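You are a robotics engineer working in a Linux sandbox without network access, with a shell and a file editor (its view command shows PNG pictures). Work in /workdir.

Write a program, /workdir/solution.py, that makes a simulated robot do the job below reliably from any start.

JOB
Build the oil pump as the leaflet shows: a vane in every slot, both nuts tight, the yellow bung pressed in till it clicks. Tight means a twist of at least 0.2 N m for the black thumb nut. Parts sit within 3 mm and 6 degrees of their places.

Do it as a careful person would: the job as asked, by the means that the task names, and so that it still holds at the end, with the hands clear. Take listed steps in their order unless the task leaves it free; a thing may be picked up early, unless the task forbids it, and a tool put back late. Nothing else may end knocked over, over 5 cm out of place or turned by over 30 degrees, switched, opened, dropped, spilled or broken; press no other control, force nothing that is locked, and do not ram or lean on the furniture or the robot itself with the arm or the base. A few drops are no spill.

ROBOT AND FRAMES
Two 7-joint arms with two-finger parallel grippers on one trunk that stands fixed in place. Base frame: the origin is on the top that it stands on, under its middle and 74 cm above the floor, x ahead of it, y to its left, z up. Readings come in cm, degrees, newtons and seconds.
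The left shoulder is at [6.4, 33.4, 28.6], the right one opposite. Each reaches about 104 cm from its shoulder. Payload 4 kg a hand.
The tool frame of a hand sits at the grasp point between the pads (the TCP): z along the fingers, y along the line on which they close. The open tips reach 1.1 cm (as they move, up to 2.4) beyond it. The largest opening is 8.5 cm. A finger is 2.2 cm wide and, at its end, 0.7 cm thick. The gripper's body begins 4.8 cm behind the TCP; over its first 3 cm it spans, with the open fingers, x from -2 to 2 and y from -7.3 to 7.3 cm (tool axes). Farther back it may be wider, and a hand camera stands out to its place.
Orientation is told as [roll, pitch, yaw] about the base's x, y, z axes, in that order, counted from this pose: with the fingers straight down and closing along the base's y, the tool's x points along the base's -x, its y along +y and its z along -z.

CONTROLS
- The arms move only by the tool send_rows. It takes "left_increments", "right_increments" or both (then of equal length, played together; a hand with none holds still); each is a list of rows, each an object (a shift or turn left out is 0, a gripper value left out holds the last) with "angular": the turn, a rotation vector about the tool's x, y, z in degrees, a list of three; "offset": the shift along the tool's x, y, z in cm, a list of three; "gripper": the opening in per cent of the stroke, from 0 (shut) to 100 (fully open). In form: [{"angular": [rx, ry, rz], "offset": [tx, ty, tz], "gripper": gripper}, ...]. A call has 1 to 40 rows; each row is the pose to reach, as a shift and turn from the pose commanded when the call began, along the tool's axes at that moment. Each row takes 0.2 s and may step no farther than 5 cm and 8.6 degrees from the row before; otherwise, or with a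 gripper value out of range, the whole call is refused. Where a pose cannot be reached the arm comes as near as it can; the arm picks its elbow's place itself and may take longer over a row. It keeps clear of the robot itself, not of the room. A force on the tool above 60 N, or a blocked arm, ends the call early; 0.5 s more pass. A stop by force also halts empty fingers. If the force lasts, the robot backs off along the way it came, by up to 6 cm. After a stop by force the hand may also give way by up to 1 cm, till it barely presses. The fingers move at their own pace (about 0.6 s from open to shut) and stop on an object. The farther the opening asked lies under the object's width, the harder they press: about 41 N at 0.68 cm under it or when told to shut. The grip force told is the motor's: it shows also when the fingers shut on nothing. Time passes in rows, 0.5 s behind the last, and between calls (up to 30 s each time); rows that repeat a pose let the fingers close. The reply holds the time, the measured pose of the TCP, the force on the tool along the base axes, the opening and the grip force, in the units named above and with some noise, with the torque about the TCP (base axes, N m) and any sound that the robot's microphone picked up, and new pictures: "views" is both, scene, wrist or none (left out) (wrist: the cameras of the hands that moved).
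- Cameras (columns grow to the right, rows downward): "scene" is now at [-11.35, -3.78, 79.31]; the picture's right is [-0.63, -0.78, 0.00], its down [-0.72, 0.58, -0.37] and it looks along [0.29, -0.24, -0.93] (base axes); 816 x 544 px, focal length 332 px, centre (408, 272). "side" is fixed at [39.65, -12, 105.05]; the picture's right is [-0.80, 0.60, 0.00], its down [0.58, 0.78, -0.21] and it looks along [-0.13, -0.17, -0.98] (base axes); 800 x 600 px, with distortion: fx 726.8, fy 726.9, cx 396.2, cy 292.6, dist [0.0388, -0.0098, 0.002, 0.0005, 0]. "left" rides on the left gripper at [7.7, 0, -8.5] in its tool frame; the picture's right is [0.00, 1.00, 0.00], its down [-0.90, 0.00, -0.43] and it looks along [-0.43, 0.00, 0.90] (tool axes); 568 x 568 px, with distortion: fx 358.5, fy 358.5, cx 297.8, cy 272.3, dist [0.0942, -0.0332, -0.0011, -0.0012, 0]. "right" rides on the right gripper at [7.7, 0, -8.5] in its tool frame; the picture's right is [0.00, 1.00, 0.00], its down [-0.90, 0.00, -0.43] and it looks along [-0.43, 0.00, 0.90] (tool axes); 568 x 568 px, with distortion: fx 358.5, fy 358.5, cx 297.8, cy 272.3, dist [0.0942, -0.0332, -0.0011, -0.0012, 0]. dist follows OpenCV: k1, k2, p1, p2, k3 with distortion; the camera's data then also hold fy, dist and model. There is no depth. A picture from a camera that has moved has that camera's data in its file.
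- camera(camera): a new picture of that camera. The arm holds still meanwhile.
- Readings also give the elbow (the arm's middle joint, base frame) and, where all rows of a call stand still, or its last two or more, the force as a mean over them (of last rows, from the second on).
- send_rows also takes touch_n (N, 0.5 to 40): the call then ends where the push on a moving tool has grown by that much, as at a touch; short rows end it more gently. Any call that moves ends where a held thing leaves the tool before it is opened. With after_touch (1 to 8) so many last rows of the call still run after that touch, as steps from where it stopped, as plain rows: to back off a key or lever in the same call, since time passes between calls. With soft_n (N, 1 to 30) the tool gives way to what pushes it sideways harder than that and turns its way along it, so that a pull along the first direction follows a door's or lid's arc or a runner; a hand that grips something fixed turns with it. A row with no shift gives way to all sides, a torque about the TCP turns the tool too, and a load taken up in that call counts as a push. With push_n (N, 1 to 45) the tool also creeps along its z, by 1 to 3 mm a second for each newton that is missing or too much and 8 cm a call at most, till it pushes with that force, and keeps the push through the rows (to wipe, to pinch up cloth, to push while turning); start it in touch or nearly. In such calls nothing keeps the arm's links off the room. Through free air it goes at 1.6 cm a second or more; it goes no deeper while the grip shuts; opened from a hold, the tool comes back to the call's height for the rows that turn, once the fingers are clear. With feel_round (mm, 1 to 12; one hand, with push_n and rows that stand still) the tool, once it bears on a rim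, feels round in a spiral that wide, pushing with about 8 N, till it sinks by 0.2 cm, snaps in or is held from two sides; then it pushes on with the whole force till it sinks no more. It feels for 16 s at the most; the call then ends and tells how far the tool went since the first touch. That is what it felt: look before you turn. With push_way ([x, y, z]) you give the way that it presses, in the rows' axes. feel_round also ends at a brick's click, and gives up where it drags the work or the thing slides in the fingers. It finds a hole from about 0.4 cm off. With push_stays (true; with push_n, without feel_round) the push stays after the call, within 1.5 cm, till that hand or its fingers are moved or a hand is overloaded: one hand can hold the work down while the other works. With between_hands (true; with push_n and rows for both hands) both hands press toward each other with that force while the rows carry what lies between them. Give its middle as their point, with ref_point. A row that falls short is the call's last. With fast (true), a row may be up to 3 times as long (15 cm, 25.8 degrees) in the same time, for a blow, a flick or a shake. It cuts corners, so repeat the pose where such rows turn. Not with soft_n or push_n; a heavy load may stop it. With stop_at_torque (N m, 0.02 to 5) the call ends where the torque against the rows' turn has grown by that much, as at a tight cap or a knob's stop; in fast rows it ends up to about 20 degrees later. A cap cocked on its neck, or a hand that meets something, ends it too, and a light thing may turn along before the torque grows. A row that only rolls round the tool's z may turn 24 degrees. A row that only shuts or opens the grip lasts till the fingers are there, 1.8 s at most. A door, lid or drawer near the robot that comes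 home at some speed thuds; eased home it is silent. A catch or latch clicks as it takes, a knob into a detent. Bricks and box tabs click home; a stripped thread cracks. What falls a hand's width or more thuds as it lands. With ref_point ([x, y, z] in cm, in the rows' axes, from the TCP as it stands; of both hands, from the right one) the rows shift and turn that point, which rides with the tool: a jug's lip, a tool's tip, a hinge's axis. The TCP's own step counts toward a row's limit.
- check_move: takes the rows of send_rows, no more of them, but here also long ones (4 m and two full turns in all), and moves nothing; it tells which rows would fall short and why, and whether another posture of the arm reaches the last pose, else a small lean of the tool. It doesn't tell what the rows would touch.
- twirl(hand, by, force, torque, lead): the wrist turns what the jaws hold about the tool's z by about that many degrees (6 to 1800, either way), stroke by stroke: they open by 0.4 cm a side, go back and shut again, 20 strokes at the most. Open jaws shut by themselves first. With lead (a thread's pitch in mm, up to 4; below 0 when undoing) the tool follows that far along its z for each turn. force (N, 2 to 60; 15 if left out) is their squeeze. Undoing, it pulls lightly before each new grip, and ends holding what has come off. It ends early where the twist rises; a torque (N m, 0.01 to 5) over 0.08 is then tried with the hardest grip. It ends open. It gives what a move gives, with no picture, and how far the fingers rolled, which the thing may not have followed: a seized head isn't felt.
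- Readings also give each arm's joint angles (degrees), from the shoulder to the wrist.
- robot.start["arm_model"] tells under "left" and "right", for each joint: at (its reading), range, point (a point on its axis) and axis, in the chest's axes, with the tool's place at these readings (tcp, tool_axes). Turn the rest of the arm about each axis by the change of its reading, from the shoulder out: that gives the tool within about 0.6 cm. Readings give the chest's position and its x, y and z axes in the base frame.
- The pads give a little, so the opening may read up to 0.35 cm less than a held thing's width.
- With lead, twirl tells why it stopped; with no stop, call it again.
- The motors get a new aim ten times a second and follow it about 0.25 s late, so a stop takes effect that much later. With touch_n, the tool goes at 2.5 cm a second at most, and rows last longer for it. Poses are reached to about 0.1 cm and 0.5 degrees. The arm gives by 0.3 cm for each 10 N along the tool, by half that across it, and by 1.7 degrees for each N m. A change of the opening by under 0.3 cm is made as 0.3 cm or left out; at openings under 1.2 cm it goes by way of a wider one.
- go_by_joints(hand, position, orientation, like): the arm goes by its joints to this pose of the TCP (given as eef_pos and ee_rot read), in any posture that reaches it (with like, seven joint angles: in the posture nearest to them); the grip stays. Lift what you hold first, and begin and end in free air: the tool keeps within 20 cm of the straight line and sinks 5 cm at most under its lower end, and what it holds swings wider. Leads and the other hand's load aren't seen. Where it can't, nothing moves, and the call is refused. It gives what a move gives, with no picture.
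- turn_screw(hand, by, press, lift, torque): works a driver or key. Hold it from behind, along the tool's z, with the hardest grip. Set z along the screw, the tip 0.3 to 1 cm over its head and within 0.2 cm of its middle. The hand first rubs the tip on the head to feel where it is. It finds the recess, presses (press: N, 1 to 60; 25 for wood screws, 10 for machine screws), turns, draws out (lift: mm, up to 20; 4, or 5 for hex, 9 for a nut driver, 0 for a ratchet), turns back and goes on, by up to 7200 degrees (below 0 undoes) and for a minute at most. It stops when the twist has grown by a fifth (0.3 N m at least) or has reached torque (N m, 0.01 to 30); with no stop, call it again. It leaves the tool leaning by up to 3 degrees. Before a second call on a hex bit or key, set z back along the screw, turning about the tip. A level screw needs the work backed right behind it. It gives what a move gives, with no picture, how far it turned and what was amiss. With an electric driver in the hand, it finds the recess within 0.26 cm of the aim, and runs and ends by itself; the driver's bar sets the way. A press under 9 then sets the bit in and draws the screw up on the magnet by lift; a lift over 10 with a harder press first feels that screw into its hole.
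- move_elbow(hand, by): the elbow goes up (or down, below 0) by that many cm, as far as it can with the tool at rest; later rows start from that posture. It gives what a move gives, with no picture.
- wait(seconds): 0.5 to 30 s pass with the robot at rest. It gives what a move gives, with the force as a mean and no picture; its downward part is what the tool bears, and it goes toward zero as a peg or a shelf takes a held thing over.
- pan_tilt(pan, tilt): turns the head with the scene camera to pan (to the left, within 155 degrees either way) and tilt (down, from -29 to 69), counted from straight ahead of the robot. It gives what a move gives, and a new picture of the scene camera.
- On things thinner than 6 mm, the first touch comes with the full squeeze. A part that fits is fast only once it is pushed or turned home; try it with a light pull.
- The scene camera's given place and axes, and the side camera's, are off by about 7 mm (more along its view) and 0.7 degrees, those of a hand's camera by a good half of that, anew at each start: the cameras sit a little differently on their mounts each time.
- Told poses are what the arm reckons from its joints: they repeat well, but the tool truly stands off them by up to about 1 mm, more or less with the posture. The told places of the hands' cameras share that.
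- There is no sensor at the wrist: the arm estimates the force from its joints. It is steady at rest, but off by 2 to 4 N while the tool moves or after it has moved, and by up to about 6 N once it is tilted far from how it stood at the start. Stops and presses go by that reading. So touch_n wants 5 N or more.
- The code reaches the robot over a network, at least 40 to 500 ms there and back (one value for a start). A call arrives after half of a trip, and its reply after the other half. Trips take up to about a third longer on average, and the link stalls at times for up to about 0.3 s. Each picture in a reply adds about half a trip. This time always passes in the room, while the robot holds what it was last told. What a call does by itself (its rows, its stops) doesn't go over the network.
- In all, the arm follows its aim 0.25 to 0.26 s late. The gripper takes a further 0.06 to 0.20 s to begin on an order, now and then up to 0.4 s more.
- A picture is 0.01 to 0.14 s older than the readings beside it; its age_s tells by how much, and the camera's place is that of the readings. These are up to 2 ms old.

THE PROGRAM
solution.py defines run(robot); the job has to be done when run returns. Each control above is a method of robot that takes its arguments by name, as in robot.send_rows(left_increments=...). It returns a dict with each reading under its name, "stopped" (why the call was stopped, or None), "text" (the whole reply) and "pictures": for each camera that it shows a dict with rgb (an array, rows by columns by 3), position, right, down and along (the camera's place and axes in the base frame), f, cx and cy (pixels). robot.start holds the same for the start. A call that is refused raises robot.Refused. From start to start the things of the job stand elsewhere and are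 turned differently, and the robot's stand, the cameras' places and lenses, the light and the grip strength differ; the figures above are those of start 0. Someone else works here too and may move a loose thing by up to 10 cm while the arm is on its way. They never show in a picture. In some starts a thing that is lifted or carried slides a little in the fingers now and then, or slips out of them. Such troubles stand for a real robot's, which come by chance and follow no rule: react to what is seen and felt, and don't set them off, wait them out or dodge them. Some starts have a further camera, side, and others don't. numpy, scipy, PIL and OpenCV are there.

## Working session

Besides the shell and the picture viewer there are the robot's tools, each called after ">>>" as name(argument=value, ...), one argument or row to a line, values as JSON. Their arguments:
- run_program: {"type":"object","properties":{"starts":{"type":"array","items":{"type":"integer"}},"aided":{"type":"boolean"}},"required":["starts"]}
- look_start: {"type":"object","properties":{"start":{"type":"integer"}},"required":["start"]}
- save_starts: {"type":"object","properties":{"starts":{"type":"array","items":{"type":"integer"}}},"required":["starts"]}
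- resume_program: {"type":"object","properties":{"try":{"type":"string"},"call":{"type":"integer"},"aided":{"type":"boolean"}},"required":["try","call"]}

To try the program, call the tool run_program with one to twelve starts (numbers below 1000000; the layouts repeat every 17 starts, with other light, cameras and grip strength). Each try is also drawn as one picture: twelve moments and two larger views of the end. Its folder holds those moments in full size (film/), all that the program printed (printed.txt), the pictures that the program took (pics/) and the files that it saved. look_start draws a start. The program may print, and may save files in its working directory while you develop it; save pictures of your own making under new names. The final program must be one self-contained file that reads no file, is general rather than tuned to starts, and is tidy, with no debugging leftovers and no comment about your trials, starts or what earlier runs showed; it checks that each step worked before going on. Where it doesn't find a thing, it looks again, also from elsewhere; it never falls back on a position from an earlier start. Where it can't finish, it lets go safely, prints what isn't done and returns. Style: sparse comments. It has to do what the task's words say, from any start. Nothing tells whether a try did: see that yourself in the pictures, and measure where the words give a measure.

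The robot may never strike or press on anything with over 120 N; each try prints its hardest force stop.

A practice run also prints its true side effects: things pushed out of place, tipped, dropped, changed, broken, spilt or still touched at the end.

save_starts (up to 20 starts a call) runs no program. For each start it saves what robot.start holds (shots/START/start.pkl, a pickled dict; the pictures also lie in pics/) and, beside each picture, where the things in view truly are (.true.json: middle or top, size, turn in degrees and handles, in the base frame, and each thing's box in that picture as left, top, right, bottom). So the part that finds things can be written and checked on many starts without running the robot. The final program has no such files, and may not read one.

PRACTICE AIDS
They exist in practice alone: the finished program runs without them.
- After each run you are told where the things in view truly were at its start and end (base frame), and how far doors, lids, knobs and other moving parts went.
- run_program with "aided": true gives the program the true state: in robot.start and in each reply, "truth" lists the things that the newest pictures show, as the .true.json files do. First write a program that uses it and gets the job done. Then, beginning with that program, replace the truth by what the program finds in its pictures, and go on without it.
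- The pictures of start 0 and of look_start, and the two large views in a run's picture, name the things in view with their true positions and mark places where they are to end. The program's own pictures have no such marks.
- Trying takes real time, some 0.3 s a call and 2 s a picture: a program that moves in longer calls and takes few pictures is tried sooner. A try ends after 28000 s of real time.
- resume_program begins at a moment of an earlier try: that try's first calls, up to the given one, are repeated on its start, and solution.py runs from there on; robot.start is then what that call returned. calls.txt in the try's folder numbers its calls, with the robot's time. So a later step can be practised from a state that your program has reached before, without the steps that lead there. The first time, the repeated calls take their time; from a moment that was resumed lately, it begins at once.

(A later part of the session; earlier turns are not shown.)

```bash
cd /workdir; cat src/c_shapes.py src/d_vision.py
```

```text
class Solid:
    """A convex body: its face planes, and points along its edges with the faces that meet there."""

    def __init__(self, corners, step=0.25):
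        hull = spatial.ConvexHull(corners)
        self.corners = hull.points[hull.vertices]
        self.planes = np.unique(hull.equations.round(4), axis=0)
        self.low, self.high = self.corners.min(0), self.corners.max(0)
        self.centre = (self.low + self.high) / 2
        self.radius = np.linalg.norm(self.corners - self.centre, axis=1).max()
        edges = []
        for i, k in zip(*np.nonzero(hull.neighbors > np.arange(len(hull.neighbors))[:, None])):
            n1, n2 = hull.equations[i, :3], hull.equations[hull.neighbors[i, k], :3]
            if n1 @ n2 < 0.9995:
                edges.append(edge(*hull.points[np.delete(hull.simplices[i], k)], n1, n2, step))
        self.edges = np.vstack(edges)

    def distance(self, points):
        return (points @ self.planes[:, :3].T + self.planes[:, 3]).max(-1)

    def hides(self, eye, points):
        start = self.planes[:, :3] @ eye + self.planes[:, 3] + 0.01
        rate = (points - eye) @ self.planes[:, :3].T
        t = -start / np.where(abs(rate) < 1e-9, 1e-9, rate)
        enter, leave = np.where(rate < 0, t, 0).max(1), np.where(rate >= 0, t, 1).min(1)
        return (np.minimum(leave, 1) - enter) * np.linalg.norm(points - eye, axis=1) > 0.02


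def edge(a, b, n1, n2, step=0.25):
    """Rows of point, direction, two face normals, length and whether the edge shows as a crease."""
    length = np.linalg.norm(b - a)
    n = max(1, round(length / step))
    crease = n1 is n2 or n1 @ n2 < 0.3 or (n1 @ n2 < 0.8 and min(abs(n1[2]), abs(n2[2])) < 0.1 < n1[2] + n2[2])
    rest = np.concatenate([(b - a) / length, n1, n2, [length / n, crease]])
    return np.hstack([a + np.outer((np.arange(n) + 0.5) / n, b - a), np.tile(rest, (n, 1))])


def mark(outline, z, face=1, closed=True):
    points, normal = np.c_[outline, np.full(len(outline), z)], UP * face
    ends = zip(points, np.roll(points, -1, 0)) if closed else zip(points, points[1:])
    return np.vstack([edge(a, b, normal, normal) for a, b in ends])


def circle(r, centre=(0, 0), n=24, start=0., end=360.):
    a = np.radians(np.linspace(start, end, n, endpoint=end - start < 360))
    return np.c_[np.cos(a), np.sin(a)] * r + centre


def rounded(length, width, r, centre=(0, 0)):
    signs = (1, 1), (-1, 1), (-1, -1), (1, -1)
    return np.vstack([circle(r, (sx * (length / 2 - r), sy * (width / 2 - r)), 5, 90 * i, 90 * i + 90)
                      for i, (sx, sy) in enumerate(signs)]) + centre


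def spun(points, angle):
    return points @ about(2, angle)[:2, :2].T


def prism(outline, low, high, bevel=0., step=0.25):
    side = unit(np.roll(outline, -1, 0) - outline) @ [[0, -1], [1, 0]]
    out = side + np.roll(side, 1, 0)
    inset = outline - bevel * out / (out * side).sum(1, keepdims=True)
    rings = (inset, low), (outline, low + bevel), (outline, high - bevel), (inset, high)
    return Solid(np.vstack([np.c_[xy, np.full(len(xy), z)] for xy, z in rings]), step)


def box(low, high, T=np.eye(4), step=0.25):
    return Solid(apply(T, list(itertools.product(*zip(low, high)))), step)


def rod(a, b, r, step=2.):
    along = unit(np.subtract(b, a))
    u = unit(np.cross(along, [0.3, 0.9, 0.1]))
    rim = circle(r, n=16) @ [u, np.cross(along, u)]
    return Solid(np.vstack([rim + a, rim + b]), step)


class Shape:
    """A thing's solids, the marks on its faces, and spots that show its colour."""

    def __init__(self, solids, marks=(), spots=()):
        self.solids, self.spots = solids, np.array(spots, float).reshape(-1, 3)
        self.edges = np.vstack([s.edges for s in solids] + list(marks))
        self.corners = np.vstack([s.corners for s in solids])
        self.low, self.high = self.corners.min(0), self.corners.max(0)
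        self.centre = (self.low + self.high) / 2
        self.radius = np.linalg.norm(self.corners - self.centre, axis=1).max()
        points = np.vstack([self.corners, self.edges[:, :3]])
        self.cloud = points[np.unique((points / 0.3).round(), axis=0, return_index=True)[1]]


STUD = 4.0
DECK = 2.8
STUD_TOP = 8.38
SHAFT_TOP = 6.75
PIN_TOP = 1.9
RACK_FLOOR = 0.6
RACK_TOP = 1.4
RACK_PITCH = 4.2
SLOT = 1.47
THREAD = 0.125
D = dict(cz=1.68, hc=0.63, bl=14, bw=8.4, br=0.7, bz=0.8, bb=0.1, tl=10.8, tw=6.2, tr=0.8, tz=2.8, tb=0.12, sr=0.39, st=8.38, sb=0.09, ht=6.75, hr=0.46, hb=0.15, hx=6.2, hy=3.4, hh=0.55, hz=1.18, fx=2.15, fw=2.7, fr=1.1, pb=0, ph=0.53, pc=0.73, ki=1.39, ko=1.82, ka=26, kb=62, rb=0, ra=2.45, rw=2.11, rh=0.47, ct=1.3, cb=0.15, cr=1.3, ch=0.52, cc=0.54, rr=2.02, sw=0.275, si=0.83, rx=0.585, vl=0.55, vt=0.24, vh=2.3, vb=0.03, nr=1.29, nh=1.52, nb=0, ni=0.44, gr=1, gs=0.48, gz=0.96, gb=0, kl=12.62, kw=3.6, kz=1.4, kx=5.65, kh=0.28)


def flange():
    tip = circle(D['fr'], (STUD, 0), 9, -56, 56)
    half = np.vstack([[[D['fx'], -D['fw']]], tip, [[D['fx'], D['fw']]]])
    return np.vstack([half, -half])


def on_faces(outlines, height):
    return [mark(o, z, face) for o in outlines for z, face in ((height, 1), (0, -1))]


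def make_shapes():
    d = type('D', (), D)
    both = -1, 1
    cheeks = [(sx * x, sy * y) for x, y in ((2.9, 0.9), (2.3, 1.9), (3.2, 1.3)) for sx in both for sy in both]
    kidney = np.vstack([circle(d.ko, n=6, start=d.ka, end=d.kb), circle(d.ki, n=6, start=d.kb, end=d.ka)])
    kidneys = [mark(arc * (sx, sy), 0.6, closed=False) for arc in (kidney[:6], kidney[6:]) for sx in both for sy in both]
    edge_angle = np.degrees(np.arcsin(d.sw / d.rr))
    lobe = np.vstack([[[d.si, d.sw]], circle(d.rr, n=7, start=edge_angle, end=60 - edge_angle),
                      spun(np.array([[d.si, -d.sw]]), 60)])
    slot_end = np.array([[d.si, -d.sw], [d.si, d.sw]])
    six = range(0, 360, 60)

    def at(points, z):
        return np.c_[points, np.full(len(points), z)]

    def eyes(r):
        return [circle(r, (s * STUD, 0), 16) for s in both]

    def bolt(r, x, y, low, high):
        return prism(circle(r, (x, y), 6), low, high)

    return {
        'body': Shape(
            [prism(rounded(d.bl, d.bw, d.br), 0, d.bz, d.bb), prism(rounded(d.tl, d.tw, d.tr), d.bz, d.tz, d.tb),
             prism(circle(d.hc, n=16), d.tz, d.tz + 0.6), prism(circle(0.577, n=6, start=30, end=390), d.tz + 0.6, d.tz + 3),
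             prism(circle(d.hr, n=16), d.tz + 2.7, d.ht, d.hb)]
            + [prism(circle(d.sr, (s * STUD, 0), 16), d.tz - 0.3, d.st, d.sb) for s in both]
            + [bolt(d.hh, sx * d.hx, sy * d.hy, d.bz, d.hz) for sx in both for sy in both],
            [mark(o, d.st) for o in eyes(d.sr - d.sb)] + [mark(circle(d.hr - d.hb, n=16), d.ht)],
            at(np.array(cheeks) * 1.4, d.tz)),
        'unions': Shape([rod((s * 3.4, -3.1, 1.75), (s * 3.4, -5.1, 1.75), 0.6, 0.25) for s in both],
                        spots=[(s * 3.4, y, 2.37) for s in both for y in (-3.9, -4.3, -4.7)]),
        'plate': Shape([prism(flange(), 0, 0.6, d.pb)], on_faces(eyes(d.ph) + [circle(d.pc)], 0.6) + kidneys,
                       at(cheeks, 0.6)),
        'ring': Shape([prism(flange(), 0, 2.4, d.rb)], on_faces(eyes(d.rh) + [circle((d.ra, d.rw), n=48)], 2.4),
                      at(cheeks, 2.4)),
        'cover': Shape([prism(flange(), 0, d.ct, d.cb), prism(circle(d.cr), d.ct - 0.3, d.cz, 0.05)],
                       on_faces(eyes(d.ch), d.ct) + [mark(circle(d.cc), d.cz)], at(cheeks, d.ct)),
        'rotor': Shape([prism(spun(lobe, a), 0, 2.4) for a in six],
                       on_faces([circle(d.rx, n=6, start=30, end=390)], 2.4)
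                       + [mark(spun(slot_end, a), 2.4, closed=False) for a in six],
                       at(circle(1.5, n=6, start=30, end=390), 2.4)),
        'vane': Shape([prism(np.array([[1, 1], [-1, 1], [-1, -1], [1, -1]]) * (d.vl, d.vt), 0, d.vh, step=0.12)],
                      spots=[(x, 0, d.vh) for x in (-0.3, 0, 0.3)]
                      + [(0, s * d.vt, z) for s in both for z in (1.2, 1.6, 2)]),
        'nut': Shape([prism(circle(d.nr, n=32), 0, d.nh, d.nb)], on_faces([circle(d.ni, n=16)], d.nh),
                     np.vstack([at(circle(0.85, n=8), d.nh), at(circle(0.85, n=8), 0), at(circle(d.nr + 0.02, n=8), 0.75)])),
        'bung': Shape([prism(circle(d.gr), d.gz, 2, d.gb), prism(circle(d.gs, n=16), 0, d.gz)],
                      spots=np.vstack([at(circle(0.5, n=6), 2), at(circle(d.gr + 0.02, n=8), 1.5), at(circle(0.3, n=3), 0)])),
        'rack': Shape([prism(rounded(d.kl, d.kw, 0.3), 0, d.kz)] + [bolt(d.kh, s * d.kx, 0, d.kz, d.kz + 0.2) for s in both],
                      spots=at([(x, y) for x in (-2.1, 2.1) for y in (-1, 0, 1)], d.kz)),
        'block': Shape([prism(rounded(4.8, 3.6, 0.3), 0, 1.4)], [mark(circle(0.6), 1.4)],
                       at([(x, y) for x in (-1.2, 1.2) for y in (-1.1, 1.1)], 1.4)),
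        'stand': Shape([prism(rounded(6, 9, 0.2), 0, 0.8), prism(circle(1., n=12), 0.8, PIN_TOP)]),
        'leaflet': Shape([Solid([(s * 21, y, z) for s in both for y, z in ((-9.65, 0), (5.8, 26.5), (9.65, 0))], 1.)],
                         spots=[(x, -9.68 + 0.583 * z, z) for x, z in zip(*pairs((-20.3, 20.3), range(1, 26, 3)))]
                         + [(x, -9.4, 0.5) for x in range(-18, 19, 3)]),
        'print': Shape([box((-21, -9.65, 0), (21, 5.8, 26.5), step=9)],
                       spots=[(x, -9.7 + 0.583 * z, z) for x, z in zip(*pairs(range(-19, 20, 2), np.arange(1, 23, 1.5)))]),
    }


SHAPES = make_shapes()


def tip_reach(opening):
    """How far the finger tips reach beyond the TCP."""
    return np.sqrt(5.72 ** 2 - (opening / 2 - 0.55) ** 2) - 3.32


class Hand:
    """The gripper at one opening, as boxes in the tool frame."""
    known = {}

    def __init__(self, opening):
        y, tip = opening / 2, tip_reach(opening)
        crank = np.array([5.4 + 0.11 * opening, -6.3 - 0.27 * opening])
        boxes = []

        def link(a, b, half_x, r):
            a, b = np.array(a), np.array(b)
            R = about(0, np.degrees(np.arctan2(b[1] - a[1], b[0] - a[0])))
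            boxes.append((pose([0, *(a + b) / 2], R), [half_x, np.linalg.norm(b - a) / 2 + 0.7 * r, r]))

        def block(x0, x1, y0, y1, z0, z1):
            boxes.append((pose([(x0 + x1) / 2, (y0 + y1) / 2, (z0 + z1) / 2]), [(x1 - x0) / 2, abs(y1 - y0) / 2, (z1 - z0) / 2]))

        for s in (1, -1):
            block(-1.1, 1.1, s * y, s * (y + 0.65), tip - 3.75, tip)
        for s in (1, -1):
            block(-1.1, 1.1, s * (y + 0.5), s * (y + 1.25), tip - 4.3, tip - 0.7)
            link((s * (y + 0.7), tip - 4.45), (s * 1.3, -7.7), 1.95, 0.65)
            link((s * (y + 0.8), tip - 4.5), (s * (y + 2.6), tip - 5.1), 1.35, 0.6)
            link((s * (y + 2.55), tip - 5.1), (s * crank[0], crank[1]), 1.35, 0.65)
            link((s * crank[0], crank[1]), (s * 3, -8.4), 0.8, 0.6)
        block(-2, 2, -2.2, 2.2, -7, -4.8)
        block(-2, 2, -3.8, 3.8, -9.5, -6.5)
        block(-3.6, 3.6, -3.6, 3.6, -24, -9.3)
        block(-5.8, -3.6, -1.7, 1.7, -12.5, -8.2)
        block(3.6, 8.3, -4.7, 4.7, -16.2, -13.8)
        boxes.append((pose([8.15, 0, -9.75], about(1, -25.6)), [1.55, 1.4, 1.25]))
        self.poses, self.half = np.array([b[0] for b in boxes]), np.array([b[1] for b in boxes])
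        self.solids = [box(-h, h, T, 1.) for T, h in zip(self.poses, self.half)]
        points = np.vstack([np.vstack([s.corners, s.edges[:, :3]]) for s in self.solids])
        self.cloud = points[np.unique((points / 0.5).round(), axis=0, return_index=True)[1]]
        self.pads = Shape([box(-h, h, T) for T, h in zip(self.poses[:2], self.half[:2])])
        self.front = Shape(self.solids[:14])

    @classmethod
    def at(cls, opening):
        key = round(float(np.clip(opening, 0, 8.5)) * 20)
        if key not in cls.known:
            cls.known[key] = cls(key / 20)
        return cls.known[key]


def box_distance(poses, half, points):
    """Distance of each point (columns) from each box (rows)."""
    over = abs((points - poses[:, None, :3, 3]) @ poses[:, :3, :3]) - half[:, None]
    return np.linalg.norm(np.maximum(over, 0), axis=2) + np.minimum(over.max(2), 0)


def line_distance(points, a, b):
    along = b - a
    share = np.clip(((points - a) * along).sum(-1) / (along * along).sum(-1), 0, 1)
    return np.linalg.norm(points - a - share[..., None] * along, axis=-1)


class Thing:
    def __init__(self, kind, T, shape=None):
        self.kind, self.T, self.score = kind, T, 0.
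        self.shape = shape or SHAPES[kind]

    @property
    def centre(self):
        return apply(self.T, self.shape.centre)

    def distance(self, points, within=3.):
        """How near the nearest of these points comes."""
        points, least = apply(inv(self.T), points), within
        points = points[((points > self.shape.low - within) & (points < self.shape.high + within)).all(1)]
        for solid in self.shape.solids if len(points) else ():
            near = points[((points > solid.low - least) & (points < solid.high + least)).all(1)]
            if len(near):
                least = min(least, solid.distance(near).min())
        return least

    def clearance(self, other, within=3.):
        if np.linalg.norm(self.centre - other.centre) > self.shape.radius + other.shape.radius + within:
            return within
        return min(self.distance(apply(other.T, other.shape.cloud), within),
                   other.distance(apply(self.T, self.shape.cloud), within))


MOUNT = pose([7.7, 0, -8.5], about(1, -25.6) @ about(2, 90))


class Lens:
    """How a camera truly sits against its told place."""

    def __init__(self):
        self.error = np.zeros(6)


def nudge(six):
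    return pose(six[:3], turn(six[3:]))


class View:
    def __init__(self, picture, lens, tool, opening):
        self.lens, self.tool, self.opening = lens, tool, opening
        u, _, v = np.linalg.svd(np.array([picture['right'], picture['down'], picture['along']], float).T)
        self.told = pose(picture['position'], u @ v)
        self.jitter = np.zeros(6)
        self.focal = np.array([picture['f'], picture.get('fy', picture['f'])], float)
        self.middle = np.array([picture['cx'], picture['cy']], float)
        self.dist = np.array(picture.get('dist', np.zeros(5)), float)
        self.rgb = np.ascontiguousarray(picture['rgb'][..., :3])
        self.size = np.array(self.rgb.shape[1::-1])
        self._layers = None

    @property
    def T(self):
        return self.told @ nudge(self.lens.error + self.jitter)

    @property
    def layers(self):
        """The smoothed picture and its two slopes."""
        if self._layers is None:
            image = cv2.GaussianBlur(self.rgb.astype(np.float32), (0, 0), 0.7)
            self._layers = (image, cv2.Sobel(image, -1, 1, 0) / 8, cv2.Sobel(image, -1, 0, 1) / 8)
        return self._layers

    def project(self, points):
        c = apply(inv(self.T), points)
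        x, y = np.moveaxis(np.clip(c[..., :2] / np.maximum(c[..., 2:], 1e-3), -1.5, 1.5), -1, 0)
        k1, k2, p1, p2, k3 = self.dist
        r = x * x + y * y
        s = np.minimum(r, 2)
        k = 1 + s * (k1 + s * (k2 + s * k3))
        bent = [x * k + 2 * p1 * x * y + p2 * (r + 2 * x * x), y * k + 2 * p2 * x * y + p1 * (r + 2 * y * y)]
        return np.stack(bent, -1) * self.focal + self.middle

    def inside(self, uv, margin=4):
        return ((uv > margin) & (uv < self.size - 1 - margin)).all(-1)

    def sample(self, uv, layer=0):
        maps = np.ascontiguousarray(uv, np.float32).reshape(len(uv), -1, 2)
        return cv2.remap(self.layers[layer], maps, None, cv2.INTER_LINEAR,
                         borderMode=cv2.BORDER_REPLICATE).reshape(uv.shape[:-1] + (3,))

    def hand(self):
        return [Thing('hand', self.tool, Hand.at(self.opening).front)]

    def sees(self, points, things):
        """Which points lie in the picture with nothing in front of them."""
        seen = self.inside(self.project(points))
        return seen & ~hidden(self.T[:3, 3], points, things, seen)

    def mask(self, things):
        """Where the picture shows none of these things."""
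        free = np.ones(self.rgb.shape[:2], np.uint8)
        for thing in things:
            for solid in thing.shape.solids:
                points = apply(thing.T, np.vstack([solid.corners, solid.edges[:, :3]]))
                points = points[apply(inv(self.T), points)[:, 2] > 0.5]
                if len(points) > 2:
                    cv2.fillConvexPoly(free, cv2.convexHull(self.project(points).astype(np.int32)), 0)
        return cv2.erode(free, np.ones((7, 7), np.uint8))


def hidden(eye, points, things, among=None):
    out = np.zeros(len(points), bool)
    index = np.arange(len(points)) if among is None else np.flatnonzero(among)
    rays = unit(points - eye)

    def passing(index, centre, radius):
        to = centre - eye
        return index[to @ to - np.maximum(rays[index] @ to, 0) ** 2 < radius ** 2]

    for thing in things:
        near = passing(index, thing.centre, thing.shape.radius)
        if len(near):
            back = inv(thing.T)
            for solid in thing.shape.solids:
                i = passing(near[~out[near]], apply(thing.T, solid.centre), solid.radius)
                if len(i):
                    out[i] = solid.hides(apply(back, eye), apply(back, points[i]))
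    return out


def facing_edges(thing, eye):
    e = thing.shape.edges
    to_eye = unit(apply(inv(thing.T), eye) - e[:, :3])
    a, b = (e[:, 6:9] * to_eye).sum(1), (e[:, 9:12] * to_eye).sum(1)
    return e[((a > 0) != (b > 0)) | ((e[:, 13] > 0) & (np.minimum(a, b) > 0.1))]


class Trace:
    """The edges of one thing that a view can show, and where the picture has them."""

    def __init__(self, view, thing, others=()):
        self.view, self.thing = view, thing
        eye = view.T[:3, 3]
        e = facing_edges(thing, eye)
        points = apply(thing.T, e[:, :3])
        seen = view.sees(points, [thing] + [t for t in others if t is not thing])
        if thing.kind != 'pads' and seen.any():
            for side in ((0, 0.08, 0), (0.08, -0.05, 0), (-0.08, -0.05, 0)):
                seen &= ~hidden(eye, points + view.T[:3, :3] @ side, view.hand(), seen)
        self.edges = e[seen]
        self.update()
        self.share = np.minimum(self.stretch * self.edges[:, 12] / 4, 1)
        self.target, self.weight = self.uv, 0 * self.share

    def update(self):
        self.points = apply(self.thing.T, self.edges[:, :3])
        self.uv = self.view.project(self.points)
        along = self.view.project(self.points + 0.01 * self.edges[:, 3:6] @ self.thing.T[:3, :3].T) - self.uv
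        self.stretch = np.linalg.norm(along, axis=1) / 0.01
        self.normal = unit(along) @ [[0, 1], [-1, 0]]

    def strength(self, uv):
        """How clearly the picture has an edge that runs the right way at these places."""
        gx, gy = self.view.sample(uv, 1), self.view.sample(uv, 2)
        nx, ny = self.normal[:, 0, None, None], self.normal[:, 1, None, None]
        across, along = np.linalg.norm(gx * nx + gy * ny, axis=2), np.linalg.norm(gx * ny - gy * nx, axis=2)
        return np.maximum(across - 0.7 * along, 0)

    def match(self, reach):
        if not len(self.edges):
            return
        self.update()
        offsets = np.arange(-np.ceil(reach * 2) - 1, np.ceil(reach * 2) + 2) / 2
        s = self.strength(self.uv[:, None] + offsets[:, None] * self.normal[:, None])
        peak = (s[:, 1:-1] >= s[:, :-2]) & (s[:, 1:-1] > s[:, 2:])
        clear = s[:, 1:-1] ** 2 / (s[:, 1:-1] ** 2 + 36)
        rank = peak * clear * s[:, 1:-1] ** 0.3 * np.exp(-(offsets[1:-1] / reach) ** 2)
        row, i = np.arange(len(s)), rank.argmax(1)
        left, mid, right = s[row, i], s[row, i + 1], s[row, i + 2]
        offset = offsets[i + 1] + 0.25 * np.clip((left - right) / np.minimum(left - 2 * mid + right, -1e-6), -1, 1)
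        self.target = self.uv + offset[:, None] * self.normal
        self.weight = self.share * (peak * clear)[row, i]

    def misses(self):
        self.update()
        return ((self.uv - self.target) * self.normal).sum(1)

    def pull(self):
        """How each miss changes as its point moves along the base axes."""
        T = self.view.T
        c = apply(inv(T), self.points)
        g = self.normal * self.view.focal / c[:, 2:]
        return np.c_[g, -(g * c[:, :2]).sum(1) / c[:, 2]] @ T[:3, :3].T

    def agreement(self):
        self.match(2)
        return (self.weight * np.exp(-(self.misses() / 1.3) ** 2)).sum(), self.share.sum()


def levers(points, pull, T):
    """How the misses change with shifts and turns of a frame, along its own axes."""
    R = T[:3, :3]
    return np.hstack([pull @ R, np.radians(np.cross(points - T[:3, 3], pull)) @ R])


ON_TABLE = (3, 3, 0.03, 0.05, 0.05, 30)


def refine(traces, freedom, reaches=(5, 3, 2, 1.5), axes=None, prior=None):
    """Moves things, lenses and views till model and picture edges meet.

    freedom maps each of them to the spread of its three shifts and turns; things move along the given axes.
    """
    axes = np.eye(3) if axes is None else axes
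    keys = list(freedom)
    slot = {key: slice(6 * i, 6 * i + 6) for i, key in enumerate(keys)}
    stiffness = 1 / np.concatenate([np.array(freedom[k], float) for k in keys]) ** 2
    moved = np.concatenate([k.error if isinstance(k, Lens) else k.jitter if isinstance(k, View) else np.zeros(6)
                            for k in keys])
    traces = [t for t in traces if len(t.edges)]
    H = np.diag(stiffness)
    for reach in reaches:
        if reach:
            for trace in traces:
                trace.match(reach)
        for _ in range(3):
            H, g = np.diag(stiffness), stiffness * moved
            for trace in traces:
                miss, pull = trace.misses(), trace.pull()
                weight = trace.weight / (1 + (miss / (0.4 * (reach or 20))) ** 2) ** 2
                camera = -levers(trace.points, pull, trace.view.T)
                blocks = [(slot[k], J) for k, J in (
                    (trace.thing, levers(trace.points, pull, pose(trace.thing.centre, axes))),
                    (trace.view, camera), (trace.view.lens, camera)) if k in slot]
                for i, A in blocks:
                    g[i] += A.T @ (weight * miss)
                    for j, B in blocks:
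                        H[i, j] += A.T @ (weight[:, None] * B)
            step = -np.linalg.solve(H, g)
            moved += step
            for key in keys:
                d = step[slot[key]]
                if isinstance(key, Lens):
                    key.error = key.error + d
                elif isinstance(key, View):
                    key.jitter = key.jitter + d
                else:
                    frame = pose(key.centre, axes)
                    key.T = frame @ nudge(d) @ inv(frame) @ key.T
    spread = np.sqrt(np.diag(np.linalg.inv(H)))
    return {key: spread[slot[key]] for key in keys}


def agreement(traces):
    """The share of the expected edges that the pictures show."""
    found, expected = np.sum([t.agreement() for t in traces if len(t.edges)] + [(0, 2)], axis=0)
    return found / expected


def lock_on(traces, thing, moves):
    """Puts the thing at the one of many moves (poses in the base frame) that suits the pictures best."""
    score = np.zeros(len(moves))
    for trace in traces:
        if len(trace.edges):
            trace.update()
            uv = trace.view.project(apply(moves, trace.points)).swapaxes(0, 1)
            s = trace.strength(uv) * trace.view.inside(uv)
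            score += trace.share @ (s / (s + 6))
    thing.T = moves[score.argmax()] @ thing.T


def slides(centre, reach, step, turns=(0,)):
    x, y, a = pairs(*[np.arange(-reach, reach + 1e-6, step)] * 2, turns)
    return pose(np.c_[x, y, 0 * x] + centre, about(2, a)) @ pose(-centre)


def shades(views, points, others):
    """The colours that the views show at these points."""
    seen = [(view, points[view.sees(points, [*others, *view.hand()])]) for view in views]
    return np.vstack([np.zeros((0, 3))] + [view.sample(view.project(p)) for view, p in seen if len(p)])


def colour(views, thing, others=()):
    """The thing's typical colour in these views, or None."""
    found = shades(views, apply(thing.T, thing.shape.spots), [thing, *others])
    return np.median(found, axis=0) if len(found) else None
```

```bash
cd /workdir; cat src/f_find.py src/g_plan.py
```

```text
PERIOD = {'rotor': 60, 'nut': 0, 'bung': 0}
VIEW_PLAY = (0.03, 0.03, 0.03, 0.04, 0.04, 0.04)


def tinted(kind, rgb):
    """Whether a colour suits a kind of thing."""
    if rgb is None:
        return False
    r, g, b = rgb
    warmth = (r - b) / (max(rgb) + 10)
    if kind in ('body', 'cover'):
        return warmth < -0.06
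    if kind in ('bung', 'unions'):
        return warmth > 0.3 and g > 0.72 * r and g - b > 2 * (r - g)
    if kind in ('plate', 'rack', 'block'):
        return warmth > 0.1 and r > 110
    if kind in ('nut', 'vane'):
        return abs(warmth) < 0.27 and max(rgb) < 150
    return abs(warmth) < 0.24


class Chart:
    """The edges in some views, laid on a level plane; their directions are doubled angles."""

    def __init__(self, views, centre, reach, height, others=(), cell=0.18):
        n = 4 * int(reach / cell / 2 + 2)
        self.cell, self.corner = cell, np.array(centre[:2]) - n * cell / 2
        y, x = pairs(*[np.arange(1.5, n, 4) * cell] * 2)
        coarse = np.c_[np.c_[x, y] + self.corner, np.full(len(x), height)]
        total, self.cover = np.zeros((n, n), np.complex64), np.zeros((n, n), np.float32)
        for view in views:
            uv = cv2.resize(view.project(coarse).reshape(n // 4, n // 4, 2).astype(np.float32), (n, n))
            free = cv2.remap(view.mask([*others, *view.hand()]), uv, None, cv2.INTER_NEAREST)
            free = cv2.erode(free, np.ones((3, 3), np.uint8))
            if free.any():
                image = cv2.GaussianBlur(view.sample(uv), (0, 0), 0.6)
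                gx, gy, add = cv2.Sobel(image, -1, 1, 0), cv2.Sobel(image, -1, 0, 1), np.full((1, 3), 1 / 64)
                slope = cv2.transform(gx * gx - gy * gy, add) + 2j * cv2.transform(gx * gy, add)
                total += free * slope / (abs(slope) + 50)
                self.cover += free
        self.edges = total / np.maximum(self.cover, 1)

    def peaks(self, points, directions, lengths, yaws, count, apart):
        """The best places for a flat outline, as score, x, y and yaw."""
        half = int(np.linalg.norm(points, axis=1).max() / self.cell) + 2
        best, best_yaw = np.full(self.cover.shape, -1.), np.zeros(self.cover.shape)
        parts = np.ascontiguousarray(self.edges.real), np.ascontiguousarray(self.edges.imag)
        for yaw in yaws:
            kernel = np.zeros((2 * half + 1,) * 2, np.complex64)
            i, j = (spun(points, yaw) / self.cell + half).round().astype(int).T
            np.add.at(kernel, (j, i), -lengths * np.exp(2j * np.radians(directions + yaw)) / lengths.sum())
            score = sum(cv2.filter2D(a, -1, np.ascontiguousarray(k), borderType=cv2.BORDER_CONSTANT)
                        for a, k in zip(parts, (kernel.real, kernel.imag)))
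            best_yaw[score > best] = yaw
            best = np.maximum(best, score)
        j, i = np.nonzero((best == ndimage.maximum_filter(best, 2 * int(apart / self.cell) + 1)) & (best > 0.1))
        return [(best[b, a], *(self.corner + self.cell * np.array([a, b])), best_yaw[b, a])
                for b, a in sorted(zip(j, i), key=lambda p: -best[p])[:count]]


def outline(kind, rest):
    """The main edges that a resting thing shows from above, and their height."""
    thing, eye = Thing(kind, rest), rest[:3, 3] + 45 * UP
    e = facing_edges(thing, eye)
    e = e[~hidden(eye, apply(rest, e[:, :3]), [thing])]
    points, along = apply(rest, e[:, :3]), e[:, 3:6] @ rest[:3, :3].T
    lengths = e[:, 12] * np.linalg.norm(along[:, :2], axis=1)
    height = min(points[:, 2], key=lambda z: lengths @ abs(points[:, 2] - z))
    main = abs(points[:, 2] - height) < 0.75
    return points[main, :2], heading(along[main]), lengths[main], height


def traces_of(views, thing, others):
    views = [v for v in views if v.inside(v.project(thing.centre), -40)]
    return [Trace(v, thing, others) for v in views]


def fit_on_bench(views, thing, others, reaches=(4, 2.5, 1.5), freedom=ON_TABLE):
    """Refines a thing's place, and tells how well it then suits the pictures."""
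    refine(traces_of(views, thing, others), {thing: freedom}, reaches)
    return agreement(traces_of(views, thing, others))


def sightings(views, kind, rest, centre, reach, others, count=6):
    """Things of one kind that rest in this way near a place, the surest first."""
    points, directions, lengths, height = outline(kind, rest)
    radius = np.linalg.norm(points, axis=1).max()
    period = PERIOD.get(kind, 180) if abs(rest[2, 2]) > 0.9 else 360
    yaws = np.arange(0, period or 1, min(15, 28 / radius))
    chart = Chart(views, centre, reach + radius, height, others, float(np.clip(radius / 16, 0.13, 0.3)))
    found = []
    for _, x, y, yaw in chart.peaks(points, directions, lengths, yaws, count, min(radius, 2)):
        thing = Thing(kind, flat(x, y, 0, yaw) @ rest)
        thing.score = fit_on_bench(views, thing, others)
        if thing.score > 0.36 and tinted(kind, colour(views, thing, others)):
            found.append(thing)
    return sorted(found, key=lambda t: -t.score)


def calibrate(views, body, others, reach, level_spread):
    """Fits the pump's body in each view alone, then finds the one body and lens error that suit them all."""
    traces = []
    for view in views:
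        copy = Thing('body', body.T)
        trace = Trace(view, copy, others)
        if trace.edges[:, 12].sum() > 35:
            lock_on([trace], copy, slides(copy.centre, reach, reach / 8, (-2, 0, 2)))
            refine([Trace(view, copy, others)], {copy: (1, 1, 1, 1, 1, 3)}, (6, 4, 2.5, 1.5))
            trace = Trace(view, copy, others)
            if agreement([trace]) > 0.35:
                trace.thing = body
                traces.append(trace)
    if len(traces) < 2:
        return 0.
    views = [t.view for t in traces]
    freedom = {body: (3, 3, level_spread, 0.02, 0.02, 10), views[0].lens: (0.5, 0.5, 0.8, 0.5, 0.5, 0.5)}
    refine(traces, freedom, (0, 0))
    traces = [Trace(v, body, others) for v in views]
    refine(traces, {**freedom, **{v: VIEW_PLAY for v in views}}, (4, 2.5, 1.5))
    return agreement(traces)


def find_body(views, others):
    found = [t for v in views for t in sightings([v], 'body', np.eye(4), v.T[:3, 3], 30, others, 2)]
    if not found:
        return None
    return max(found, key=lambda t: sum(o.score for o in found if np.linalg.norm(o.centre - t.centre) < 2.5) + t.score)


def find_leaflets(views, centre, others):
    """Leaflets that stand near a place, found by their lower edge, white margin and print."""
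    chart = Chart(views, centre, 62, 0., others, 0.36)
    x = np.arange(-21, 21, 0.3)
    found = []
    for _, px, py, yaw in chart.peaks(np.c_[x, 0 * x], 0 * x, 1 + 0 * x, np.arange(0, 180, 1.5), 30, 3):
        for side in (0, 180):
            thing = Thing('leaflet', flat(px, py, 0, yaw + side) @ pose([0, 9.65, 0]))
            traces = [Trace(v, thing, others) for v in views]
            along, turns = pairs(np.arange(-12, 12, 0.3), (-1, 0, 1))
            lock_on(traces, thing, thing.T @ pose(np.c_[along, 0 * along, 0 * along], about(2, turns)) @ inv(thing.T))
            traces = [Trace(v, thing, others) for v in views]
            refine(traces, {thing: ON_TABLE}, (8, 4, 2.5))
            margin, face = (shades(views, apply(thing.T, SHAPES[k].spots), [thing, *others]) for k in ('leaflet', 'print'))
            if len(margin) > 15 and len(face) > 40:
                white = np.mean(margin.min(1) > 0.74 * margin.max(1))
                blue = np.mean(face[:, 2] > 1.1 * face[:, 0])
                thing.score = agreement(traces) * white * min(1, blue / 0.06)
                found.append(thing)
    kept = []
    for thing in sorted(found, key=lambda t: -t.score):
        if thing.score > 0.25 and all(np.linalg.norm(thing.centre - k.centre) > 30 for k in kept):
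            kept.append(thing)
    return kept
# The faces that the pads may take: turn about the part's axis, width, half length, from and to height, cost.
FACES = {
    'plate': [(0, 5.4, 2.1, 0, 0.6, 0)],
    'ring': [(0, 5.4, 2.1, 0, 2.4, 0)],
    'cover': [(0, 5.4, 2.1, 0.15, 1.15, 0)],
    'rotor': [(30, 4., 0.3, 0, 2.4, 0), (0, 4.04, 0.1, 0, 2.4, 0.5)],
    'vane': [(0, 0.48, 0.55, 0, 2.3, 0), (90, 1.1, 0.24, 0, 2.3, 3)],
    'nut': [(0, 2.58, 0.1, 0, 1.5, 0)],
    'bung': [(0, 2., 0.1, 1, 2, 0)],
}
LIFT = 3.5


def likenesses(kind, T):
    """The poses in which the part looks the same."""
    turns = pose(R=about(2, np.arange(0, 360, PERIOD.get(kind, 180) or 15)))
    if tilt_of(T) > 30 and kind not in ('cover', 'bung'):
        turns = np.vstack([turns, turns @ pose([0, 0, SHAPES[kind].high[2]], about(1, 180))])
    return T @ turns


def grips(face, lean):
    """Tool poses in the part's frame that take a face at this lean, and what their weakness costs."""
    spin, width, half, low, high, cost = face
    R = leaning(0, lean)
    u, h = pairs(np.linspace(-half, half, 15), np.linspace(low, high, 17))
    tu, th = pairs(np.arange(-2.1, 2.2, 0.3), np.arange(low - 1.2, high + 1.3, 0.15))
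    du, dh = u - tu[:, None], h - th[:, None]
    across, along = du * R[0, 0] + dh * R[2, 0], du * R[0, 2] + dh * R[2, 2]
    on = (abs(across) < 1.02) & (along < -0.05) & (along > -3)
    n = np.maximum(on.sum(1), 1)
    mu, mh = on @ u / n, on @ h / n
    spread = np.sqrt(np.maximum(on @ (u * u + h * h) / n - mu ** 2 - mh ** 2, 1e-6))
    good = (spread > 0.16) & (abs(mu) < 1.5) & (on.any(1))
    tips = np.c_[tu, 0 * tu, th][good]
    cost = cost + 0.7 / spread + 1.2 * mu ** 2 + 0.3 * (on * across).sum(1) ** 2 / n ** 2
    return pose(R=about(2, spin)) @ pose(tips - tip_reach(width) * R[:, 2], R), cost[good]


def pad_floor(T, width):
    """The height of the pads' lowest corner."""
    corners = [(x, y * (width / 2 + 0.65), tip_reach(width)) for x in (-1.1, 1.1) for y in (-1, 1)]
    return apply(T, corners)[..., 2].min(-1)


def slant_cost(T):
    """Steep hands are best, and the camera sees most from the upper side."""
    lean = np.degrees(np.arccos(np.clip(-T[..., 2, 2], -1, 1)))
    under = np.degrees(np.arcsin(np.clip(-T[..., 2, 0], 0, 1)))
    return np.where((lean < 66) & (abs(T[..., 2, 1]) < 0.4), 0.6 * (lean / 40) ** 2 + (under / 35) ** 2, np.inf)


def cramp_cost(room):
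    return 3 * max(0, 0.55 - room)


class Seat:
    """Where a part is to go. Above that, it hovers at rise, first meets something at entry, and may slide
    down by itself from fall; the pads stay above floor."""

    def __init__(self, T, rise, entry=0., fall=0., floor=0., sweep=0.):
        self.T, self.rise, self.entry, self.fall, self.floor, self.sweep = T, rise, entry, fall, floor, sweep

    def path(self, tool, drop=0.):
        """Tool poses from the hover down to the seat, and on through the first turn of a nut."""
        down = pose(np.outer(np.linspace(self.rise, drop, 4), UP)) @ tool[..., None, :, :]
        turns = [swung(down[..., -1:, :, :], self.T[:3, 3], -a) for a in np.arange(self.sweep, 0, -25)[::-1]]
        return np.concatenate([down] + turns, -3)


class Way:
    """One end of a carry: the tool pose at the part, the hover pose with its posture, and the cost."""

    def __init__(self, cost, part, tool, hover, q, **more):
        self.cost, self.part, self.tool, self.hover, self.q = cost, part, tool, hover, q
        vars(self).update(more)


class Planner:
    def __init__(self, arm):
        self.arm, self.shunned = arm, []

    def reach_cost(self, paths):
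        cost = slant_cost(paths[:, -1])
        steep = np.isfinite(cost)
        if steep.any():
            cost[steep] += self.arm.postures(paths[steep], 0.)[1].min(-1)
        return cost

    def fresh(self, tool):
        return not any(np.linalg.norm(tool[:3, 3] - T[:3, 3]) < 2 and gap(tool, T)[1] < 12 for T in self.shunned)

    def take(self, part, source, grip, width):
        """The way in to a part and out with it, or None."""
        tool, room = source @ grip, self.arm.hand_room
        shut = room(tool, width, [part], 0.6)
        if shut < 0.15 or not self.fresh(tool):
            return None
        for out in (UP, unit(UP - tool[:3, 2]), -tool[:3, 2]):
            path = np.array([shifted(tool, UP + s * out) for s in (LIFT - 1, (LIFT - 1) / 2, 0)] + [tool])
            for extra in (1.4, 0.9, 0.55):
                least = shut
                for T in path[::-1]:
                    least = min(least, room(T, width + extra, [part], 0.6)) if least >= 0.15 else least
                if least >= min(shut, 0.25 if extra > 0.6 else 0.15):
                    found = self.arm.posture(path)
                    if found is None:
                        return None
                    cost = found[1] + slant_cost(tool) + cramp_cost(least) + (1.4 - extra) + (out is not UP) * 0.5
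                    return Way(cost, source, tool, path[0], found[0][0], opening=width + extra, path=path)
        return None

    def put(self, part, seat, goal, grip, width):
        """The way down to a seat and out again with open fingers, or None."""
        tool = goal @ grip

        def room(T):
            least = self.arm.hand_room(T, width + 0.7, [part], 0.6)
            return least if least < 0.15 else min(least, self.arm.hand_room(T, width, [part], 0.6))

        lowest = max(0., seat.floor + 0.2 - pad_floor(tool, width))
        if lowest > seat.fall or not self.fresh(tool) or room(shifted(tool, seat.fall * UP)) < 0.15:
            return None
        for drop in [*np.arange(lowest, seat.fall, 0.15), seat.fall]:
            least = room(shifted(tool, drop * UP))
            if least >= 0.15:
                break
        path = seat.path(tool, drop)
        found = self.arm.posture(path)
        if found is None:
            return None
        for T in [*path, shifted(tool, (drop + 0.7) * UP)]:
            least = min(least, room(T))
            if least < 0.15:
                return None
        cost = found[1] + slant_cost(tool) + 0.5 * cramp_cost(least) + 1.2 * drop
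        return Way(cost, goal, tool, path[0], found[0][0], seat=seat, drop=drop)

    @staticmethod
    def cheapest(costs, attempt, limit=np.inf):
        best = None
        for i in np.argsort(costs):
            if costs[i] >= (best.cost - 0.3 if best else limit):
                break
            way = attempt(i)
            if way and way.cost < (best.cost if best else limit):
                best = way
        return best

    def goals(self, kind, seats):
        return [(seat, T) for seat in seats for T in likenesses(kind, seat.T)]

    def deliver(self, part, seats, grip, width):
        """The best seat for a part that is in the hand."""
        goals = self.goals(part.kind, seats)
        costs = self.reach_cost(np.array([seat.path(T @ grip) for seat, T in goals]))
        return self.cheapest(costs, lambda i: self.put(part, *goals[i], grip, width))

    def carry(self, part, seats, source=None, tries=1500):
        """The best grip that suits both the part's place and one of the seats, with the ways at both ends."""
        sources, goals = likenesses(part.kind, part.T if source is None else source), self.goals(part.kind, seats)
        options = []
        for face, lean in itertools.product(FACES[part.kind], range(-130, 131, 5)):
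            G, costs = grips(face, lean)
            if not len(G) or not np.isfinite(slant_cost(sources @ G[0])).any():
                continue
            usual = G[costs.argmin()]
            at_goal = self.reach_cost(np.array([seat.path(T @ usual) for seat, T in goals]))
            if not np.isfinite(at_goal).any():
                continue
            at_source = self.reach_cost(np.stack([shifted(sources @ usual, LIFT * UP), sources @ usual], 1))
            seat, goal = goals[at_goal.argmin()]
            drop = np.maximum(seat.floor + 0.2 - pad_floor(goal @ G, face[1]), 0)
            above = pad_floor(sources[at_source.argmin()] @ G, face[1]) - self.arm.cell.level
            bound = costs + 1.2 * drop + 3 * np.maximum(0.55 - above, 0) + at_source.min() + at_goal.min()
            options += [(bound[i], costs[i], G[i], face[1], at_source, at_goal)
                        for i in np.flatnonzero((above > 0.2) & (drop <= seat.fall) & np.isfinite(bound))]
        options.sort(key=lambda option: option[0])
        best = None
        for n, (bound, cost, grip, width, at_source, at_goal) in enumerate(options[:tries]):
            limit = best.cost if best else np.inf
            if bound > limit - 0.3 - n / 200:
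                break
            put = self.cheapest(at_goal, lambda i: self.put(part, *goals[i], grip, width), limit - cost - at_source.min())
            take = put and self.cheapest(at_source, lambda i: self.take(part, sources[i], grip, width),
                                         limit - cost - put.cost)
            if take:
                best = take
                vars(best).update(cost=cost + take.cost + put.cost, grip=grip, width=width, put=put)
        return best

    def vantage(self, target, distance, taken=(), slants=(-35, -15, 0, 20, 35)):
        """A posture from which the camera sees a point, unlike the views already taken."""
        arm = self.arm
        toward, slant, far = pairs(np.arange(0, 360, 15), slants, (1, 1.25))
        R = leaning(toward, slant + 21)
        eyes = target + (distance * far)[:, None] * (about(2, toward) @ about(1, slant) @ UP)
        tools = pose(eyes - R @ MOUNT[:3, 3], R)
        q, costs = arm.postures(tools[:, None], 6.)
        costs = (costs + np.nan_to_num(abs(q[:, :, 0] - arm.q).max(-1)) / 90).min(1) + 4 * (far - 1)
        for view in taken:
            like = unit(eyes - target) @ unit(view.T[:3, 3] - target)
            costs += 5 * np.exp((like - 1) / 0.12) + np.maximum(R[:, :, 1] @ view.tool[:3, 1], 0)
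        for i in np.argsort(costs)[:np.isfinite(costs).sum()]:
            sight = np.linspace(eyes[i], target, 12)[:-1]
            if (min(line_distance(sight, a, b).min() - r for a, b, r in arm.column() + arm.posts()) > 0
                    and not hidden(eyes[i], target[None], arm.cell.all('leaflet')).any()
                    and self.fresh(tools[i]) and arm.hand_room(tools[i], 8.5) > 2):
                found = arm.posture(tools[i][None], arm.q)
                if found:
                    return found[0][0]
        raise Trouble('no place to look from')
```

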